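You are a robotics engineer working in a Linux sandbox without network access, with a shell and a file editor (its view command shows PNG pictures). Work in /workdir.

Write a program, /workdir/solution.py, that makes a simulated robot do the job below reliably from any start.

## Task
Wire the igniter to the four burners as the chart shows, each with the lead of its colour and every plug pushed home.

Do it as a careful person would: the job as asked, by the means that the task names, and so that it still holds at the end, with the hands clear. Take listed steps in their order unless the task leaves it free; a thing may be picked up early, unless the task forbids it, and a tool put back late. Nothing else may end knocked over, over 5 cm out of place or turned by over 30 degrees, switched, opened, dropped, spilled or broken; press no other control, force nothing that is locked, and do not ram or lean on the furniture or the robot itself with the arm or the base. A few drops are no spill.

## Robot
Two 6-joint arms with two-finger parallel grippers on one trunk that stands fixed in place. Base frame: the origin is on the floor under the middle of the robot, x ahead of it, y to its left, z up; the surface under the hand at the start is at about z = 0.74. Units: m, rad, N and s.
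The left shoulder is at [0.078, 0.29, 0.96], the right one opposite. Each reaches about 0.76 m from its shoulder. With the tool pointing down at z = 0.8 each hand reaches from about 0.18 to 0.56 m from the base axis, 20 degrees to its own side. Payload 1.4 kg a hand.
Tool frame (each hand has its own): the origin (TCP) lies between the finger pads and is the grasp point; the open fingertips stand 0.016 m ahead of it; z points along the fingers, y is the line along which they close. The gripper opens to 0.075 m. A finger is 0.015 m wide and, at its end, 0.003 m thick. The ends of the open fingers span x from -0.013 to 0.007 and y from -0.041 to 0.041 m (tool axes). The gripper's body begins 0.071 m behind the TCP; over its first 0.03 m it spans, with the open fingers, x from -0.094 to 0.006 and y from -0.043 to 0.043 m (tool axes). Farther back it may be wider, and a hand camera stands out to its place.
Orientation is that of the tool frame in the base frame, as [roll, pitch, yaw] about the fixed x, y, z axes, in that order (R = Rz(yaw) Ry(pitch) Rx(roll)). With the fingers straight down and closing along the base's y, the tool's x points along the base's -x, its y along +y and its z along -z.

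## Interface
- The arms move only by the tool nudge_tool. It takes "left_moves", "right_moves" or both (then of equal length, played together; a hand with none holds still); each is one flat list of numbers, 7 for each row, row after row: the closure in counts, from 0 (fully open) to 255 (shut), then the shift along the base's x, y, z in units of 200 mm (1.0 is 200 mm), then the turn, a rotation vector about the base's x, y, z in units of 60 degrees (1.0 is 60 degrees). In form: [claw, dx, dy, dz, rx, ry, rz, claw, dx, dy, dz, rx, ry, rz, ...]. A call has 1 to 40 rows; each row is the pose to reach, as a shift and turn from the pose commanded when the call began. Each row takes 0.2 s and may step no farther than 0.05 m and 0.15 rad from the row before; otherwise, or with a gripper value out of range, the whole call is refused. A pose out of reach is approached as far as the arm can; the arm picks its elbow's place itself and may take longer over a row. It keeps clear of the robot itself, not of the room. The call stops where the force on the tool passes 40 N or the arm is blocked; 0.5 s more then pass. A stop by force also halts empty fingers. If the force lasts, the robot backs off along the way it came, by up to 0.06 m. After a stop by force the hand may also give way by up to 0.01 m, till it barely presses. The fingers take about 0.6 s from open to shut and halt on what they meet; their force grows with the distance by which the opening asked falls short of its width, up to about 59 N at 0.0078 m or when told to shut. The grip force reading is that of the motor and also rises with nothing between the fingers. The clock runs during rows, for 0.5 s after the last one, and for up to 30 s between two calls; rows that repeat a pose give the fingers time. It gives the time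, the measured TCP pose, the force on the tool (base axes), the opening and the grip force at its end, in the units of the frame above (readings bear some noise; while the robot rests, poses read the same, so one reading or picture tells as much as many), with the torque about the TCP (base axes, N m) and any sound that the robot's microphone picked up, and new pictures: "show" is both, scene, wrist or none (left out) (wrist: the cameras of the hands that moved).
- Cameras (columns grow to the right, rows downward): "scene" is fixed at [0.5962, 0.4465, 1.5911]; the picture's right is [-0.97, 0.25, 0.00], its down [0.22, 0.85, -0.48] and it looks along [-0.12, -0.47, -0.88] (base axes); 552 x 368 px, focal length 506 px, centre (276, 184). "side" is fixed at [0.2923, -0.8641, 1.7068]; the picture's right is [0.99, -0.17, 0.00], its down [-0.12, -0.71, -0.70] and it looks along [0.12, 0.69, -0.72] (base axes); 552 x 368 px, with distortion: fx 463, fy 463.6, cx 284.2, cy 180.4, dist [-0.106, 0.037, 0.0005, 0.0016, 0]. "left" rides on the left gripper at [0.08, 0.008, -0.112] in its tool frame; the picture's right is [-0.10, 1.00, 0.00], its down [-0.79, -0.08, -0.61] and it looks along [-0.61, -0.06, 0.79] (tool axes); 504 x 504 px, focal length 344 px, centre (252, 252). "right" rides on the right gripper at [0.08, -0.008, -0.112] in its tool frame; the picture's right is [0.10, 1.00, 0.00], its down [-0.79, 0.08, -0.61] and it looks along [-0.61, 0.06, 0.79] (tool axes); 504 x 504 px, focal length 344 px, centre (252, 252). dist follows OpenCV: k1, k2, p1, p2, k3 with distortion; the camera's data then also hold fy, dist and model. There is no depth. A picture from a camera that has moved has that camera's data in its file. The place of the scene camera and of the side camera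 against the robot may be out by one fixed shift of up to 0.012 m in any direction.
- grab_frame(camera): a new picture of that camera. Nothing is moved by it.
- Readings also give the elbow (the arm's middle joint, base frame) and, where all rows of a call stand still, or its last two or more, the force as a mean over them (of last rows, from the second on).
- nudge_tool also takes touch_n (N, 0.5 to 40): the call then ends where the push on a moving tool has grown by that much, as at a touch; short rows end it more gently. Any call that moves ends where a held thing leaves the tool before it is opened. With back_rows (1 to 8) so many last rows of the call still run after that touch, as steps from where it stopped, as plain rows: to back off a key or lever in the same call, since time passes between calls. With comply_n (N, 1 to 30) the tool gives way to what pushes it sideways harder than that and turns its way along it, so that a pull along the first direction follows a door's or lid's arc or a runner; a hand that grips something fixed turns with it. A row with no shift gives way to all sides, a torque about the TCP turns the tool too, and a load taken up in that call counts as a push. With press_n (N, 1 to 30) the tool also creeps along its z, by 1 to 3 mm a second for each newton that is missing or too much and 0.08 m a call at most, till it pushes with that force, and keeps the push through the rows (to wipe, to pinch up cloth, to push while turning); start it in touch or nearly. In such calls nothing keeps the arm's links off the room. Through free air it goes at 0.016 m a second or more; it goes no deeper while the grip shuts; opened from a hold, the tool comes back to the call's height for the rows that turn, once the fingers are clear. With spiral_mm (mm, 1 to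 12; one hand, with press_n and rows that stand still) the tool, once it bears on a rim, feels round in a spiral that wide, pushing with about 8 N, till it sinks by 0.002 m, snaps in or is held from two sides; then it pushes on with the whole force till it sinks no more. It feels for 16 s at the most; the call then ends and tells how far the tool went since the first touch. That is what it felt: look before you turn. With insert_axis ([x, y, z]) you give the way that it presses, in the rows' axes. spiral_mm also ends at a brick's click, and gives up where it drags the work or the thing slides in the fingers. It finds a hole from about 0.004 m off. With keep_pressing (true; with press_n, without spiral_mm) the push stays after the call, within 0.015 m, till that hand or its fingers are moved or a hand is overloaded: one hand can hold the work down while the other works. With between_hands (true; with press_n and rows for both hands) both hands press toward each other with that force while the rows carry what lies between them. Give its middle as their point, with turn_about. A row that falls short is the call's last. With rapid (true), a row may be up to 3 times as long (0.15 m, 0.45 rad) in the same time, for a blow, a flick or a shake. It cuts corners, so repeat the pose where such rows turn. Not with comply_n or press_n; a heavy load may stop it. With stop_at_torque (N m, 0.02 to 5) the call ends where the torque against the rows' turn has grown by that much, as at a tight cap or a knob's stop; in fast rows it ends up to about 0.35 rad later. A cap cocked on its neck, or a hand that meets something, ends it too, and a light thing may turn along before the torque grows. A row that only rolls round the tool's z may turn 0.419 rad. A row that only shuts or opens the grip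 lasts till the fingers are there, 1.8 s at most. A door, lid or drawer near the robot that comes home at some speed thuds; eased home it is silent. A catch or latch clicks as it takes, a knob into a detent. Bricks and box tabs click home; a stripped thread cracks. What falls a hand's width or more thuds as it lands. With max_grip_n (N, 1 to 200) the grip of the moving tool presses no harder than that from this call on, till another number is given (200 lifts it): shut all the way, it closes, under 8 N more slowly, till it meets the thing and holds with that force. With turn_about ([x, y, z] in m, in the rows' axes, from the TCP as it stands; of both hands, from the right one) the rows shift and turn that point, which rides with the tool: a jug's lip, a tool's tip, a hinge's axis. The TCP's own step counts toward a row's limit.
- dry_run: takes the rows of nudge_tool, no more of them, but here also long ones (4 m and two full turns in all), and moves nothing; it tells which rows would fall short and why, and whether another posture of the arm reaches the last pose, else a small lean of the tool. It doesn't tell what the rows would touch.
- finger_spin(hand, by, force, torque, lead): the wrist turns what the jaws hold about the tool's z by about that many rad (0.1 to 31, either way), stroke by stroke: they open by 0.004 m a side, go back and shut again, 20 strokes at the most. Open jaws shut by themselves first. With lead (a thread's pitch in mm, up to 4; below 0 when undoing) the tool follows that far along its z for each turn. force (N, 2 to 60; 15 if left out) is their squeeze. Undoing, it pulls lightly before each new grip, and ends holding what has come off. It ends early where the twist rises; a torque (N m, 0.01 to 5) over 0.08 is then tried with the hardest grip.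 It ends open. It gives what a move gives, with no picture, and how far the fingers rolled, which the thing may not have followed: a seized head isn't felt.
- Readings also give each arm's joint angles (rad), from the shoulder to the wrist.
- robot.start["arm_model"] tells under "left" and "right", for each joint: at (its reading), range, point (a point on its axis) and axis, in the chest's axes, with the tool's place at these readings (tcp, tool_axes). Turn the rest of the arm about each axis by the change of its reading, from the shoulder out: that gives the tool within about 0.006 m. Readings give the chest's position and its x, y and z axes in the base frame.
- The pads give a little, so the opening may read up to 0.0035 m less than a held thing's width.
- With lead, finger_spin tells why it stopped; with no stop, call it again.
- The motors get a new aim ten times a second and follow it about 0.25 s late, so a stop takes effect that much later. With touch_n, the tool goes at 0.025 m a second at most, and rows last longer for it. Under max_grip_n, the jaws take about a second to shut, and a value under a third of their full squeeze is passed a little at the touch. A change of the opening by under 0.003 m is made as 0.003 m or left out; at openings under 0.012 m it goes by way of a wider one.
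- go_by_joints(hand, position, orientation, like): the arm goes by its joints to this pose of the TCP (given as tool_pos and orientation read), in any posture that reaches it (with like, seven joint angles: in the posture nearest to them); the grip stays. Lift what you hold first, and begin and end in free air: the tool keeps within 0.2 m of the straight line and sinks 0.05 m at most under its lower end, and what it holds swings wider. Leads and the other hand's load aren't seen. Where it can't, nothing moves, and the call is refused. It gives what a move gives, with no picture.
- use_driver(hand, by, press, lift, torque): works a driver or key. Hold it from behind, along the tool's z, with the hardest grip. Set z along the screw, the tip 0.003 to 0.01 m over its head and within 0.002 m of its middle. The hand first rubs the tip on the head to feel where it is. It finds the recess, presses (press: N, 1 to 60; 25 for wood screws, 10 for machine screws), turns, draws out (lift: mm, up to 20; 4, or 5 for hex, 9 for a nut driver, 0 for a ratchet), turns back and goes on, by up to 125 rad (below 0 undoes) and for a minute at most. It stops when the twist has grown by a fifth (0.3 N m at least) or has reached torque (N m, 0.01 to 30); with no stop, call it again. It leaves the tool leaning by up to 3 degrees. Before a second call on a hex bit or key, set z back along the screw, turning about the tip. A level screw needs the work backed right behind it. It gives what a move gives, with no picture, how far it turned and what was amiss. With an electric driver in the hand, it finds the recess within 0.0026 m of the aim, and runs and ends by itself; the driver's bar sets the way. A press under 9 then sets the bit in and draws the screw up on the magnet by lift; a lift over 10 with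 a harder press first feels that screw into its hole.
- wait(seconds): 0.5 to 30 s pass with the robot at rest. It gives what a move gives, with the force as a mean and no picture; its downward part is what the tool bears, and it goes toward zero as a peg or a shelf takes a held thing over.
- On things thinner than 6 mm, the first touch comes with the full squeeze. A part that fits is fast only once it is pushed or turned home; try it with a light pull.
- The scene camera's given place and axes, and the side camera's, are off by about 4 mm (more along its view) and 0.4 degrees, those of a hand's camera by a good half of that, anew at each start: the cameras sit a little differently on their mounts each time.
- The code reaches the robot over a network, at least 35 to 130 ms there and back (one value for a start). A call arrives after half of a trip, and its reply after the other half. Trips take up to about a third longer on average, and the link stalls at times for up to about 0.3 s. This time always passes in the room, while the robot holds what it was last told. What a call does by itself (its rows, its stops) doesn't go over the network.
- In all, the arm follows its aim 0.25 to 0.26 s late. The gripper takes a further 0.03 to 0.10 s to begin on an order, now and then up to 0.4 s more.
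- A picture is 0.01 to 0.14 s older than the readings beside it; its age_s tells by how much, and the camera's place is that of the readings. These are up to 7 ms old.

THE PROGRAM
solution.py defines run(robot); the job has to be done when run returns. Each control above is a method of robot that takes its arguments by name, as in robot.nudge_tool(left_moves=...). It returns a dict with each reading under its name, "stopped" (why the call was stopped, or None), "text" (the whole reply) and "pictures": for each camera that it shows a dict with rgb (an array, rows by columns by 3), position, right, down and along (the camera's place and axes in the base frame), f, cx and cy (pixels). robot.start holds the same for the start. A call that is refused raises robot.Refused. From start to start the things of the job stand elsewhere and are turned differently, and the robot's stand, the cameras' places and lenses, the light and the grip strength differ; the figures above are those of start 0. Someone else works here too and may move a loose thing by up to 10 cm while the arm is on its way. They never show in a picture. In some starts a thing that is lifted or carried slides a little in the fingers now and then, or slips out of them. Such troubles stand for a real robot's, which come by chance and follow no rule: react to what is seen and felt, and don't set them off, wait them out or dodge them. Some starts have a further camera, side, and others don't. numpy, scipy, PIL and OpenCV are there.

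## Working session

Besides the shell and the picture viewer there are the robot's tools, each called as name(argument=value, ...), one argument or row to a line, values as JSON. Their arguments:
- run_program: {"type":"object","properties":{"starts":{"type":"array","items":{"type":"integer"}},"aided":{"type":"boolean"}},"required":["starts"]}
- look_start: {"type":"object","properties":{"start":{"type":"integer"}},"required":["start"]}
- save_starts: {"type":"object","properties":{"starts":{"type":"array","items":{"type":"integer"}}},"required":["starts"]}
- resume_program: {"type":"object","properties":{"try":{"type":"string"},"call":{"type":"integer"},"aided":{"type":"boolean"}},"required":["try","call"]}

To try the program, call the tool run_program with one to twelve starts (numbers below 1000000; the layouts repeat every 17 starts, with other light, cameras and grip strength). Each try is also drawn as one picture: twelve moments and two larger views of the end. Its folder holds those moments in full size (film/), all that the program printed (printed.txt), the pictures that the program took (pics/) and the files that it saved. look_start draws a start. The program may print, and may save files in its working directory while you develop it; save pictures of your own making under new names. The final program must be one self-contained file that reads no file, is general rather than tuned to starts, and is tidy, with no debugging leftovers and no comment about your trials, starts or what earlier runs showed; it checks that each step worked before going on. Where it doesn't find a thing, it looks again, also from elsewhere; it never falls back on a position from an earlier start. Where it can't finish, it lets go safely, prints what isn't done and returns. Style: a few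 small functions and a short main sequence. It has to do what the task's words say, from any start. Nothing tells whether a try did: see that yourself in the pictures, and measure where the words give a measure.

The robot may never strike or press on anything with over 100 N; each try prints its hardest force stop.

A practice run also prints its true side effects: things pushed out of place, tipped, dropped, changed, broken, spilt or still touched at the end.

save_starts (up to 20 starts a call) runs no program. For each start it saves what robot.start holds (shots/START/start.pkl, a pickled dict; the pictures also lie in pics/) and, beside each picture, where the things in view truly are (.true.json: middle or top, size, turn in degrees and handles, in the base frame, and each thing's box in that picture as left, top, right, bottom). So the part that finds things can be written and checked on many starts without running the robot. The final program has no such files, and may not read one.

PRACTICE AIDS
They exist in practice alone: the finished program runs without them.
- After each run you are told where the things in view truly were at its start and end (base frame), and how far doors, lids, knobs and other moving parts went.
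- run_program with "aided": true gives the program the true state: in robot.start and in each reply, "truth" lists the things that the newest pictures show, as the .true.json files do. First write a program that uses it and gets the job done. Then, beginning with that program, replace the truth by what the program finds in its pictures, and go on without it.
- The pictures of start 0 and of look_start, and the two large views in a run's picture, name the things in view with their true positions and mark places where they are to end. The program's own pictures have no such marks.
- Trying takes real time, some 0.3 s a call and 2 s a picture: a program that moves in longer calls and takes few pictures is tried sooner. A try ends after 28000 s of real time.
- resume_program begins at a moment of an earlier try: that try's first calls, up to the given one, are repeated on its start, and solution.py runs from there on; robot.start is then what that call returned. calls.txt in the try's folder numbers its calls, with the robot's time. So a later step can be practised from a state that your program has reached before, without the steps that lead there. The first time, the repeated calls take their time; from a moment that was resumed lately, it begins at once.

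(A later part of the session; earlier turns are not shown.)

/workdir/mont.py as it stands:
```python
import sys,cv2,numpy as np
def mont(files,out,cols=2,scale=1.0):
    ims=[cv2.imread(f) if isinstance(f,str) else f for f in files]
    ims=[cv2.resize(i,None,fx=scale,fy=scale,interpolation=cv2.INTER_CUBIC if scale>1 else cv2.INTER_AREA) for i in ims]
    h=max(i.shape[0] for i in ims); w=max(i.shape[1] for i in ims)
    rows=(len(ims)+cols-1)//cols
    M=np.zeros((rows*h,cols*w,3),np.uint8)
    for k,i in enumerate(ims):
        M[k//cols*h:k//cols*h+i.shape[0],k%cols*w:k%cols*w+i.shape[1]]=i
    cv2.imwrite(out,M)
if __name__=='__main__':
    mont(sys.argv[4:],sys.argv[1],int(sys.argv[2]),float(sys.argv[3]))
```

View /workdir/v/a.png

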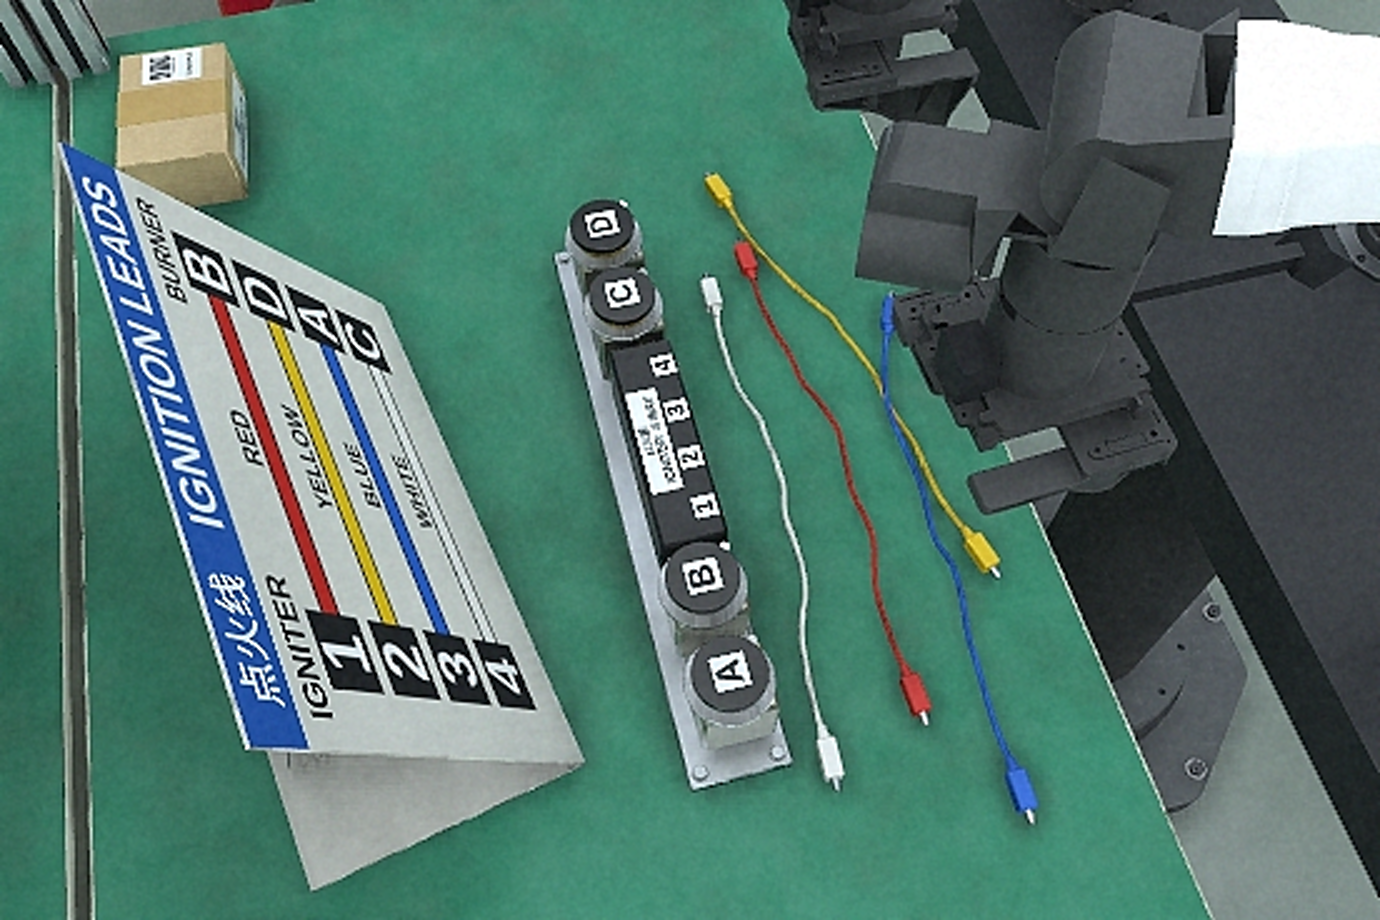

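View /workdir/v/b.png

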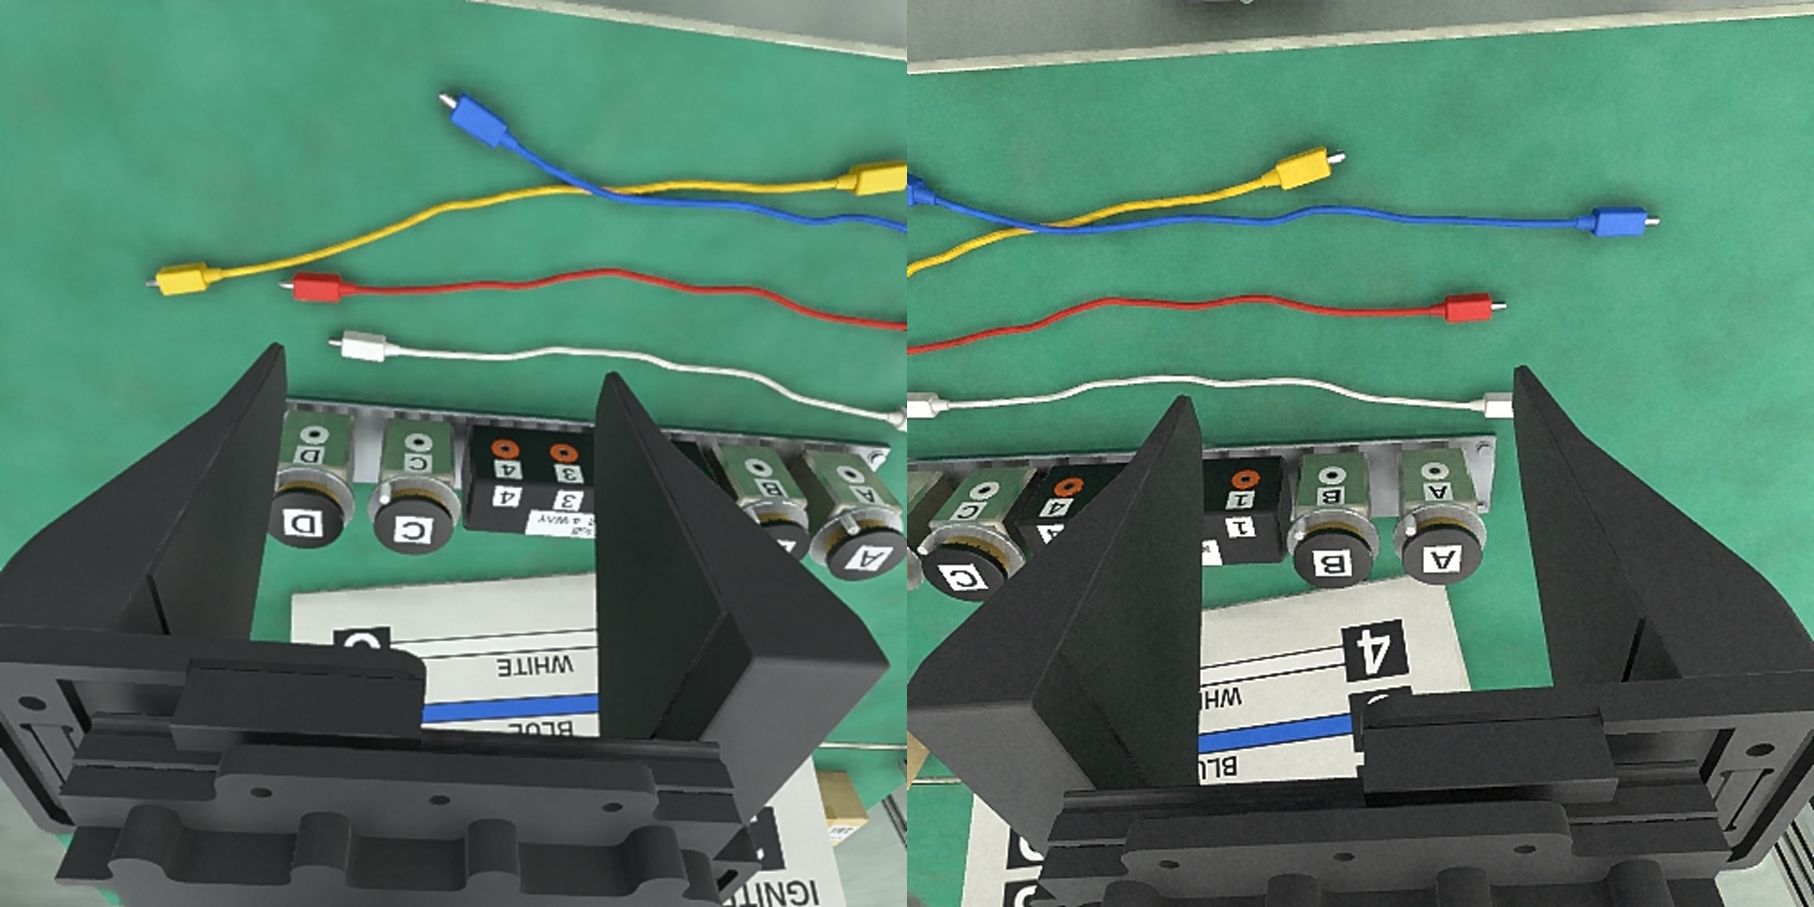

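View /workdir/v/c.png

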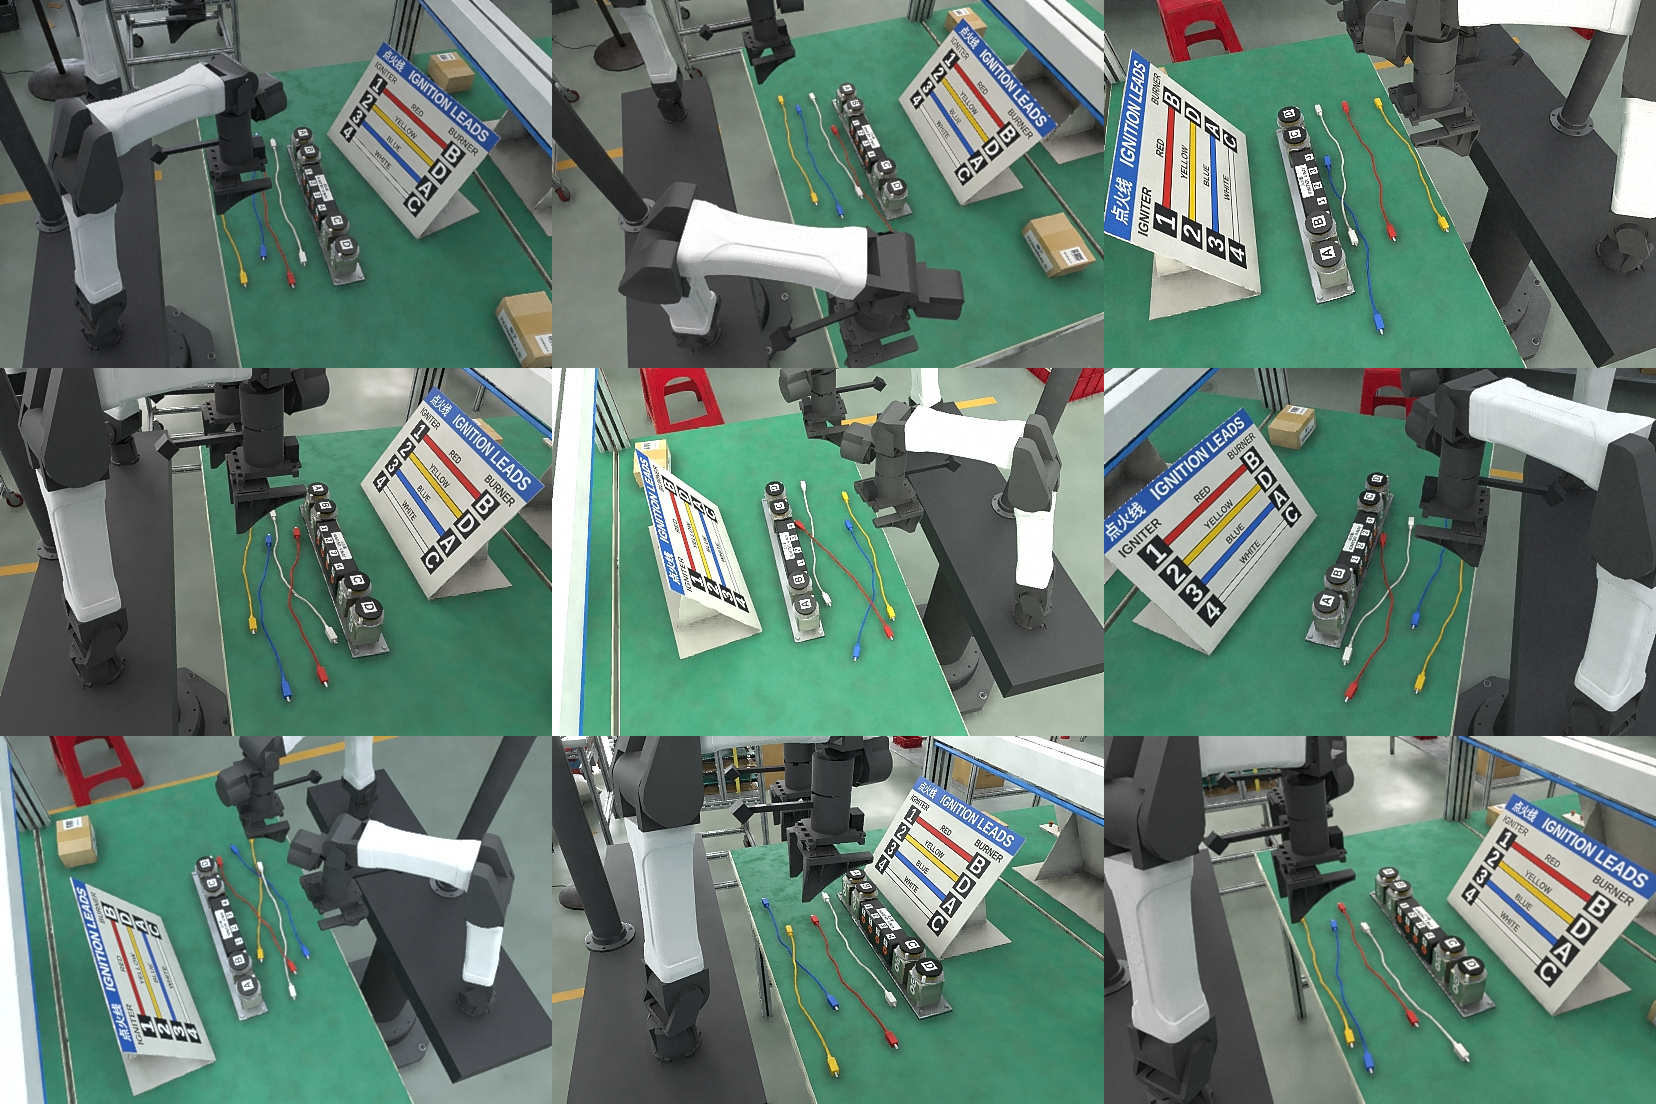

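View /workdir/v/d.png

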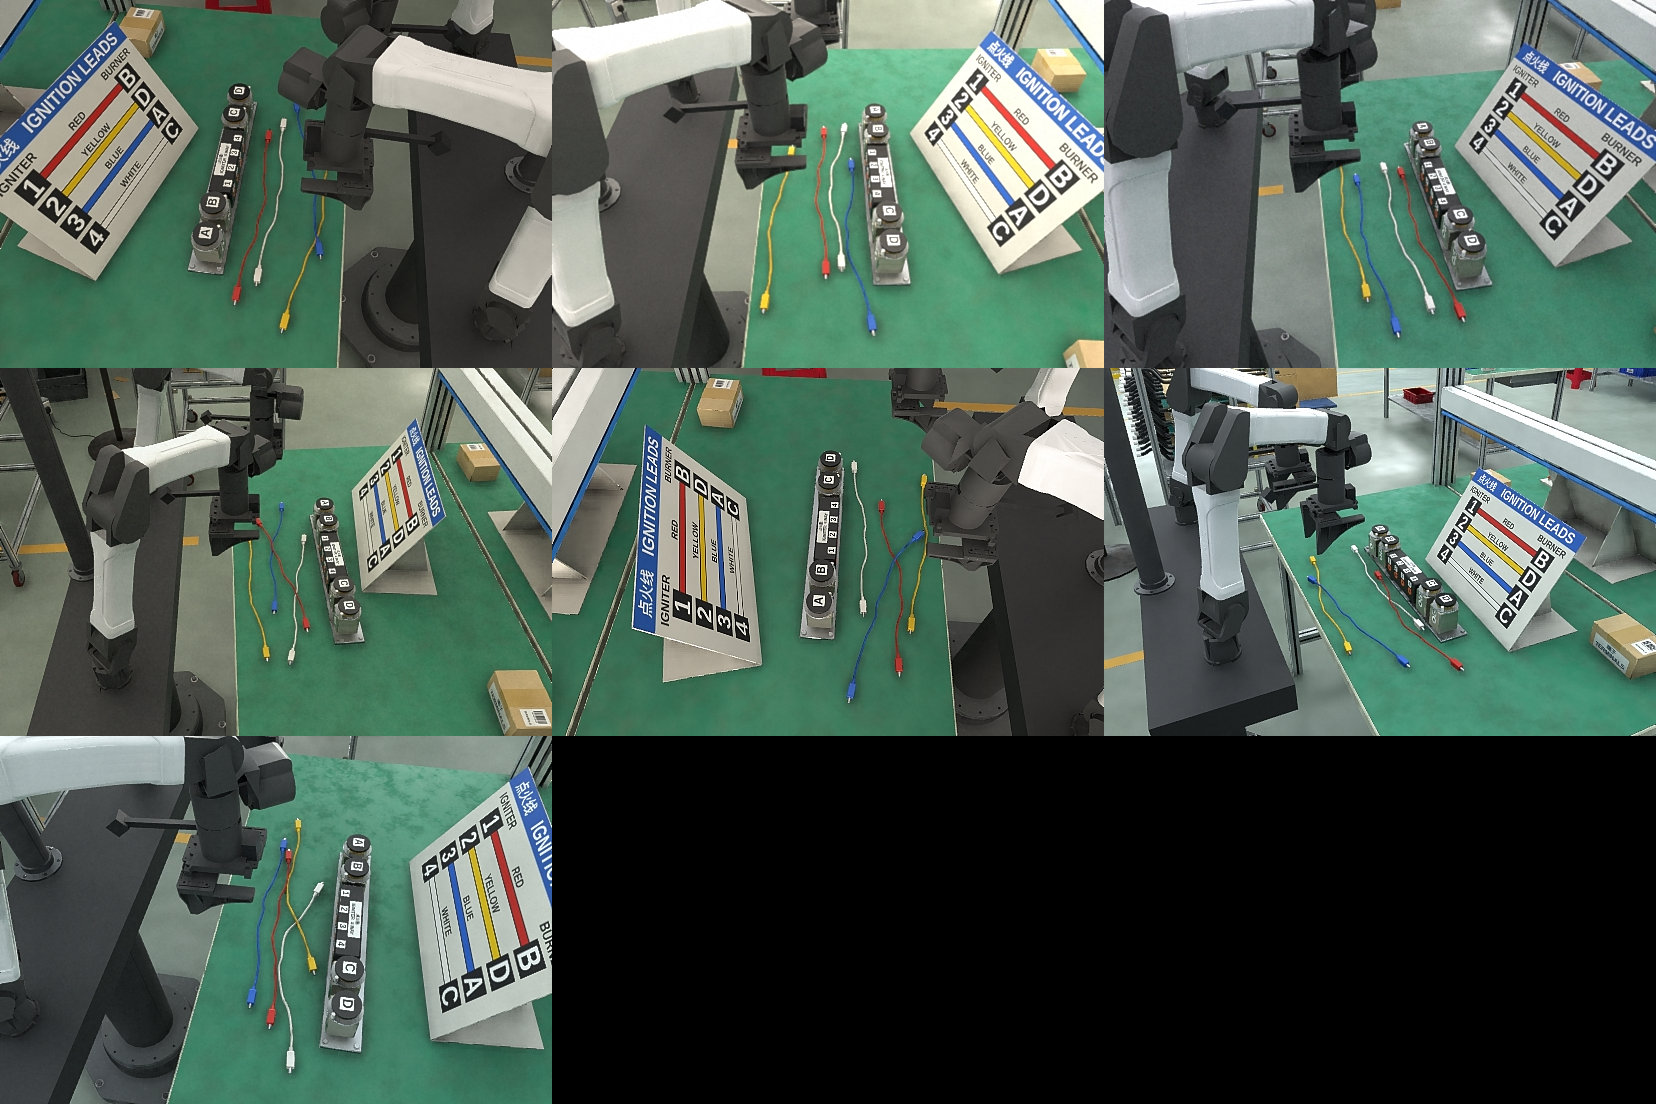

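```bash
cd /workdir; python3 mont.py v/a.png 4 0.9 shots/{1,2,3,4,5,6}/pics/000_{right,left}.png;python3 mont.py v/b.png 4 0.9 shots/{7,8,9,10,11,12}/pics/000_{right,left}.png;python3 mont.py v/c.png 4 0.9 shots/{13,14,15,16}/pics/000_{right,left}.png
python3 -c "
import json,pickle
for s in range(17):
    T={}
    for c in ['scene','side','left','right']:
        t=json.load(open(f'shots/{s}/pics/000_{c}.true.json'))
        for th in t['things']:
            T[(th['name'],tuple(th['centre']))]=th
    st=pickle.load(open(f'shots/{s}/start.pkl','rb'))
    print(s,st['left_tool_pos'],st['right_tool_pos'],st['chest position'],list(st['pictures']))
    for k,th in sorted(T.items()):
        if 'ignition lead' in k[0]: continue
        print('   ',th['name'],th['centre'],th.get('yaw'),th.get('tilt'),th.get('size'))
"
```

```text
0 [0.302, 0.1438, 0.9883] [0.3061, -0.1263, 0.9881] [-0.0001, 0.0, 0.9602] ['scene', 'right', 'left', 'side']
    blue lead plug [0.292, -0.103, 0.747] 156.0 88 [0.013, 0.013, 0.046]
    blue lead plug [0.333, 0.287, 0.746] -2.0 90 [0.013, 0.013, 0.046]
    red lead plug [0.379, 0.207, 0.746] 2.0 90 [0.013, 0.013, 0.046]
    red lead plug [0.391, -0.186, 0.746] -178.0 90 [0.013, 0.013, 0.046]
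    white lead plug [0.428, -0.158, 0.746] 177.0 90 [0.013, 0.013, 0.046]
    white lead plug [0.45, 0.235, 0.746] -3.0 90 [0.013, 0.013, 0.046]
    yellow lead plug [0.296, 0.117, 0.746] 13.0 90 [0.013, 0.013, 0.046]
    yellow lead plug [0.393, -0.264, 0.746] -166.0 90 [0.013, 0.013, 0.046]
1 [0.2604, 0.4611, 1.0128] [0.2973, -0.1521, 1.0204] [0.0001, -0.0001, 0.9602] ['scene', 'right', 'left', 'side']
    blue lead plug [0.389, -0.112, 0.746] 171.0 90 [0.013, 0.013, 0.046]
    red lead plug [0.435, -0.196, 0.746] -180.0 90 [0.013, 0.013, 0.046]
    red lead plug [0.45, 0.196, 0.746] -6.0 90 [0.013, 0.013, 0.046]
    white lead plug [0.475, -0.147, 0.746] 178.0 90 [0.013, 0.013, 0.046]
    white lead plug [0.49, 0.246, 0.746] -2.0 90 [0.013, 0.013, 0.046]
    yellow lead plug [0.329, 0.221, 0.746] 1.0 90 [0.013, 0.013, 0.046]
    yellow lead plug [0.333, -0.172, 0.746] -180.0 90 [0.013, 0.013, 0.046]
2 [0.2966, 0.2548, 0.988] [0.2939, -0.4151, 0.9849] [0.0001, 0.0, 0.96] ['scene', 'right', 'left', 'side']
    blue lead plug [0.411, 0.325, 0.746] 1.0 90 [0.013, 0.013, 0.046]
    blue lead plug [0.416, -0.068, 0.746] -179.0 90 [0.013, 0.013, 0.046]
    red lead plug [0.492, 0.207, 0.746] 6.0 90 [0.013, 0.013, 0.046]
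    red lead plug [0.527, -0.186, 0.746] -171.0 90 [0.013, 0.013, 0.046]
    white lead plug [0.468, 0.365, 0.746] 3.0 90 [0.013, 0.013, 0.046]
    white lead plug [0.485, -0.028, 0.746] -177.0 90 [0.013, 0.013, 0.046]
    yellow lead plug [0.364, -0.01, 0.746] 179.0 90 [0.013, 0.013, 0.046]
    yellow lead plug [0.368, 0.384, 0.746] -1.0 90 [0.013, 0.013, 0.046]
3 [0.2644, 0.0658, 0.9899] [0.2868, -0.1715, 0.9889] [0.0, 0.0001, 0.9599] ['scene', 'right', 'left', 'side']
    blue lead plug [0.45, -0.143, 0.746] 174.0 90 [0.013, 0.013, 0.046]
    blue lead plug [0.451, 0.247, 0.746] -2.0 90 [0.013, 0.013, 0.046]
    red lead plug [0.364, -0.315, 0.746] 179.0 90 [0.013, 0.013, 0.046]
    red lead plug [0.372, 0.079, 0.746] -1.0 90 [0.013, 0.013, 0.046]
    white lead plug [0.431, -0.323, 0.746] -177.0 90 [0.013, 0.013, 0.046]
    white lead plug [0.447, 0.068, 0.747] 3.0 89 [0.013, 0.013, 0.046]
    yellow lead plug [0.265, 0.091, 0.746] 2.0 90 [0.013, 0.013, 0.046]
    yellow lead plug [0.28, -0.303, 0.746] -178.0 90 [0.013, 0.013, 0.046]
4 [0.2636, 0.0725, 0.9886] [0.2902, -0.1655, 1.0261] [-0.0001, 0.0001, 0.9599] ['scene', 'right', 'left', 'side']
    blue lead plug [0.341, -0.325, 0.746] -179.0 90 [0.013, 0.013, 0.046]
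    blue lead plug [0.377, 0.063, 0.746] -11.0 90 [0.013, 0.013, 0.046]
    red lead plug [0.41, -0.308, 0.746] -175.0 90 [0.013, 0.013, 0.046]
    red lead plug [0.446, 0.077, 0.746] -7.0 90 [0.013, 0.013, 0.046]
    white lead plug [0.402, 0.156, 0.746] -1.0 90 [0.013, 0.013, 0.046]
    white lead plug [0.448, -0.225, 0.746] -170.0 90 [0.013, 0.013, 0.046]
    yellow lead plug [0.304, -0.175, 0.746] 178.0 90 [0.013, 0.013, 0.046]
    yellow lead plug [0.362, 0.214, 0.746] -8.0 90 [0.013, 0.013, 0.046]
5 [0.2669, 0.0597, 0.9892] [0.3299, -0.2165, 0.9885] [0.0, 0.0, 0.9599] ['scene', 'right', 'left', 'side']
    blue lead plug [0.331, -0.129, 0.746] -175.0 90 [0.013, 0.013, 0.046]
    blue lead plug [0.416, 0.239, 0.746] -26.0 90 [0.013, 0.013, 0.046]
    red lead plug [0.329, 0.208, 0.746] 100.0 90 [0.013, 0.013, 0.046]
    red lead plug [0.461, -0.163, 0.746] 129.0 90 [0.013, 0.013, 0.046]
    white lead plug [0.418, -0.305, 0.746] 175.0 90 [0.013, 0.013, 0.046]
    white lead plug [0.446, 0.087, 0.746] 11.0 90 [0.013, 0.013, 0.046]
    yellow lead plug [0.308, 0.161, 0.746] 1.0 90 [0.013, 0.013, 0.046]
    yellow lead plug [0.312, -0.233, 0.746] -179.0 90 [0.013, 0.013, 0.046]
6 [0.2621, 0.0726, 0.9886] [0.3018, -0.14, 0.9882] [-0.0001, -0.0, 0.96] ['scene', 'right', 'left', 'side']
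    blue lead plug [0.329, -0.309, 0.746] 178.0 90 [0.013, 0.013, 0.046]
    blue lead plug [0.346, 0.084, 0.746] -2.0 90 [0.013, 0.013, 0.046]
    red lead plug [0.427, 0.26, 0.746] -11.0 90 [0.013, 0.013, 0.046]
    red lead plug [0.463, -0.12, 0.746] -170.0 90 [0.013, 0.013, 0.046]
    white lead plug [0.411, -0.191, 0.746] -172.0 90 [0.013, 0.013, 0.046]
    white lead plug [0.455, 0.193, 0.746] 2.0 90 [0.013, 0.013, 0.046]
    yellow lead plug [0.268, -0.177, 0.746] 174.0 90 [0.013, 0.013, 0.046]
    yellow lead plug [0.311, 0.214, 0.746] -6.0 90 [0.013, 0.013, 0.046]
7 [0.2673, 0.0586, 0.9892] [0.3329, -0.2116, 0.9883] [-0.0001, -0.0, 0.96] ['scene', 'right', 'left', 'side']
    blue lead plug [0.333, 0.01, 0.746] 4.0 90 [0.013, 0.013, 0.046]
    blue lead plug [0.407, -0.372, 0.746] -167.0 90 [0.013, 0.013, 0.046]
    red lead plug [0.38, 0.04, 0.747] 9.0 88 [0.013, 0.013, 0.046]
    red lead plug [0.46, -0.344, 0.746] 175.0 90 [0.013, 0.013, 0.046]
    white lead plug [0.356, -0.288, 0.748] 176.0 84 [0.013, 0.013, 0.046]
    white lead plug [0.402, 0.103, 0.746] -6.0 90 [0.013, 0.013, 0.046]
    yellow lead plug [0.346, -0.402, 0.746] 169.0 90 [0.013, 0.013, 0.046]
    yellow lead plug [0.444, -0.02, 0.746] -12.0 90 [0.013, 0.013, 0.046]
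8 [0.3171, 0.1091, 0.988] [0.2819, -0.1782, 1.0228] [-0.0002, 0.0001, 0.9601] ['scene', 'right', 'left', 'side']
    blue lead plug [0.286, 0.198, 0.746] 4.0 90 [0.013, 0.013, 0.046]
    blue lead plug [0.335, -0.193, 0.746] -173.0 90 [0.013, 0.013, 0.046]
    red lead plug [0.383, 0.083, 0.746] 3.0 90 [0.013, 0.013, 0.046]
    red lead plug [0.404, -0.31, 0.746] -177.0 90 [0.013, 0.013, 0.046]
    white lead plug [0.441, 0.174, 0.746] 1.0 90 [0.013, 0.013, 0.046]
    white lead plug [0.445, -0.219, 0.746] -179.0 90 [0.013, 0.013, 0.046]
    wiring chart [0.69, 0.071, 0.873] -89.0 0 [0.42, 0.193, 0.265]
    yellow lead plug [0.288, -0.33, 0.746] 179.0 90 [0.013, 0.013, 0.046]
    yellow lead plug [0.314, 0.061, 0.747] -4.0 89 [0.013, 0.013, 0.046]
9 [0.3012, 0.1455, 0.9884] [0.2591, -0.0853, 0.9889] [0.0001, 0.0001, 0.9602] ['scene', 'right', 'left', 'side']
    blue lead plug [0.325, -0.253, 0.746] 170.0 90 [0.013, 0.013, 0.046]
    blue lead plug [0.394, 0.135, 0.746] -10.0 90 [0.013, 0.013, 0.046]
    red lead plug [0.435, -0.197, 0.746] 180.0 90 [0.013, 0.013, 0.046]
    red lead plug [0.435, 0.197, 0.746] 0.0 90 [0.013, 0.013, 0.046]
    white lead plug [0.458, 0.096, 0.746] 3.0 90 [0.013, 0.013, 0.046]
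    white lead plug [0.478, -0.297, 0.746] -177.0 90 [0.013, 0.013, 0.046]
    yellow lead plug [0.313, -0.192, 0.746] 172.0 90 [0.013, 0.013, 0.046]
    yellow lead plug [0.332, 0.202, 0.746] 0.0 90 [0.013, 0.013, 0.046]
10 [0.2989, 0.1502, 0.9883] [0.2607, -0.0813, 0.9884] [0.0001, 0.0, 0.9599] ['scene', 'right', 'left', 'side']
    blue lead plug [0.341, 0.154, 0.747] 14.0 89 [0.013, 0.013, 0.046]
    blue lead plug [0.425, -0.23, 0.746] -168.0 90 [0.013, 0.013, 0.046]
    red lead plug [0.482, -0.126, 0.746] 179.0 90 [0.013, 0.013, 0.046]
    red lead plug [0.491, 0.267, 0.746] -1.0 90 [0.013, 0.013, 0.046]
    white lead plug [0.451, -0.168, 0.746] 179.0 90 [0.013, 0.013, 0.046]
    white lead plug [0.456, 0.225, 0.746] -1.0 90 [0.013, 0.013, 0.046]
    yellow lead plug [0.331, -0.081, 0.746] 171.0 90 [0.013, 0.013, 0.046]
    yellow lead plug [0.394, 0.308, 0.746] -9.0 90 [0.013, 0.013, 0.046]
11 [0.3202, 0.2284, 1.0196] [0.2678, -0.049, 0.988] [-0.0, 0.0, 0.96] ['scene', 'right', 'left', 'side']
    blue lead plug [0.448, 0.182, 0.746] 2.0 90 [0.013, 0.013, 0.046]
    blue lead plug [0.465, -0.208, 0.746] -173.0 90 [0.013, 0.013, 0.046]
    red lead plug [0.385, -0.097, 0.746] 180.0 90 [0.013, 0.013, 0.046]
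    red lead plug [0.385, 0.297, 0.746] 0.0 90 [0.013, 0.013, 0.046]
    white lead plug [0.416, -0.081, 0.746] 180.0 90 [0.013, 0.013, 0.046]
    white lead plug [0.437, 0.308, 0.746] -10.0 90 [0.013, 0.013, 0.046]
    yellow lead plug [0.272, -0.165, 0.746] 175.0 90 [0.013, 0.013, 0.046]
    yellow lead plug [0.305, 0.227, 0.746] -5.0 90 [0.013, 0.013, 0.046]
12 [0.2983, 0.1506, 0.9885] [0.2641, -0.0664, 0.9884] [0.0, -0.0, 0.9601] ['scene', 'right', 'left', 'side']
    blue lead plug [0.382, 0.158, 0.746] 3.0 90 [0.013, 0.013, 0.046]
    blue lead plug [0.399, -0.235, 0.746] -177.0 90 [0.013, 0.013, 0.046]
    red lead plug [0.492, 0.166, 0.746] 4.0 90 [0.013, 0.013, 0.046]
    red lead plug [0.517, -0.226, 0.746] -176.0 90 [0.013, 0.013, 0.046]
    white lead plug [0.454, 0.192, 0.746] 2.0 90 [0.013, 0.013, 0.046]
    white lead plug [0.468, -0.202, 0.746] -178.0 90 [0.013, 0.013, 0.046]
    yellow lead plug [0.348, 0.235, 0.746] 2.0 90 [0.013, 0.013, 0.046]
    yellow lead plug [0.359, -0.158, 0.746] -178.0 90 [0.013, 0.013, 0.046]
13 [0.335, 0.2116, 0.988] [0.2674, -0.0581, 0.9879] [0.0, -0.0001, 0.96] ['scene', 'right', 'left', 'side']
    blue lead plug [0.393, -0.062, 0.746] 172.0 90 [0.013, 0.013, 0.046]
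    blue lead plug [0.445, 0.327, 0.746] -6.0 90 [0.013, 0.013, 0.046]
    red lead plug [0.37, 0.261, 0.747] 25.0 90 [0.013, 0.013, 0.046]
    red lead plug [0.464, -0.121, 0.746] -177.0 90 [0.013, 0.013, 0.046]
    white lead plug [0.42, -0.21, 0.746] 164.0 90 [0.013, 0.013, 0.046]
    white lead plug [0.495, 0.178, 0.746] -10.0 90 [0.013, 0.013, 0.046]
    wiring chart [0.742, 0.17, 0.873] -97.0 0 [0.42, 0.193, 0.265]
    yellow lead plug [0.341, 0.196, 0.746] 3.0 90 [0.013, 0.013, 0.046]
    yellow lead plug [0.363, -0.197, 0.746] -177.0 90 [0.013, 0.013, 0.046]
14 [0.2642, 0.0618, 0.9928] [0.3023, -0.2536, 0.9886] [-0.0001, 0.0001, 0.96] ['scene', 'right', 'left', 'side']
    blue lead plug [0.294, -0.131, 0.747] 137.0 88 [0.013, 0.013, 0.046]
    blue lead plug [0.437, 0.232, 0.746] -11.0 90 [0.013, 0.013, 0.046]
    red lead plug [0.346, 0.177, 0.746] 3.0 90 [0.013, 0.013, 0.046]
    red lead plug [0.379, -0.211, 0.746] -179.0 90 [0.013, 0.013, 0.046]
    white lead plug [0.418, 0.057, 0.746] 5.0 90 [0.013, 0.013, 0.046]
    white lead plug [0.449, -0.335, 0.746] -175.0 90 [0.013, 0.013, 0.046]
    yellow lead plug [0.272, -0.301, 0.746] 173.0 90 [0.013, 0.013, 0.046]
    yellow lead plug [0.318, 0.09, 0.746] -7.0 90 [0.013, 0.013, 0.046]
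15 [0.2638, 0.069, 0.9895] [0.2882, -0.1699, 0.9885] [0.0001, 0.0, 0.9599] ['scene', 'right', 'left', 'side']
    blue lead plug [0.331, 0.031, 0.747] 19.0 88 [0.013, 0.013, 0.046]
    blue lead plug [0.418, -0.354, 0.746] -167.0 90 [0.013, 0.013, 0.046]
    red lead plug [0.504, -0.021, 0.746] -3.0 90 [0.013, 0.013, 0.046]
    red lead plug [0.519, -0.41, 0.746] -169.0 90 [0.013, 0.013, 0.046]
    white lead plug [0.496, 0.136, 0.746] 0.0 90 [0.013, 0.013, 0.046]
    white lead plug [0.508, -0.257, 0.746] -177.0 90 [0.013, 0.013, 0.046]
    yellow lead plug [0.323, -0.265, 0.746] 174.0 90 [0.013, 0.013, 0.046]
    yellow lead plug [0.363, 0.125, 0.746] -3.0 90 [0.013, 0.013, 0.046]
16 [0.3046, 0.1344, 0.9884] [0.3148, -0.1094, 0.9879] [0.0001, -0.0001, 0.9601] ['scene', 'right', 'left', 'side']
    blue lead plug [0.393, -0.159, 0.746] 180.0 90 [0.013, 0.013, 0.046]
    blue lead plug [0.395, 0.234, 0.746] 0.0 90 [0.013, 0.013, 0.046]
    red lead plug [0.411, 0.201, 0.747] 6.0 88 [0.013, 0.013, 0.046]
    red lead plug [0.434, -0.193, 0.746] -179.0 90 [0.013, 0.013, 0.046]
    white lead plug [0.479, -0.263, 0.746] -174.0 90 [0.013, 0.013, 0.046]
    white lead plug [0.488, 0.115, 0.746] -19.0 90 [0.013, 0.013, 0.046]
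    yellow lead plug [0.419, 0.305, 0.746] 10.0 90 [0.013, 0.013, 0.046]
    yellow lead plug [0.494, -0.074, 0.746] -160.0 90 [0.013, 0.013, 0.046]
```

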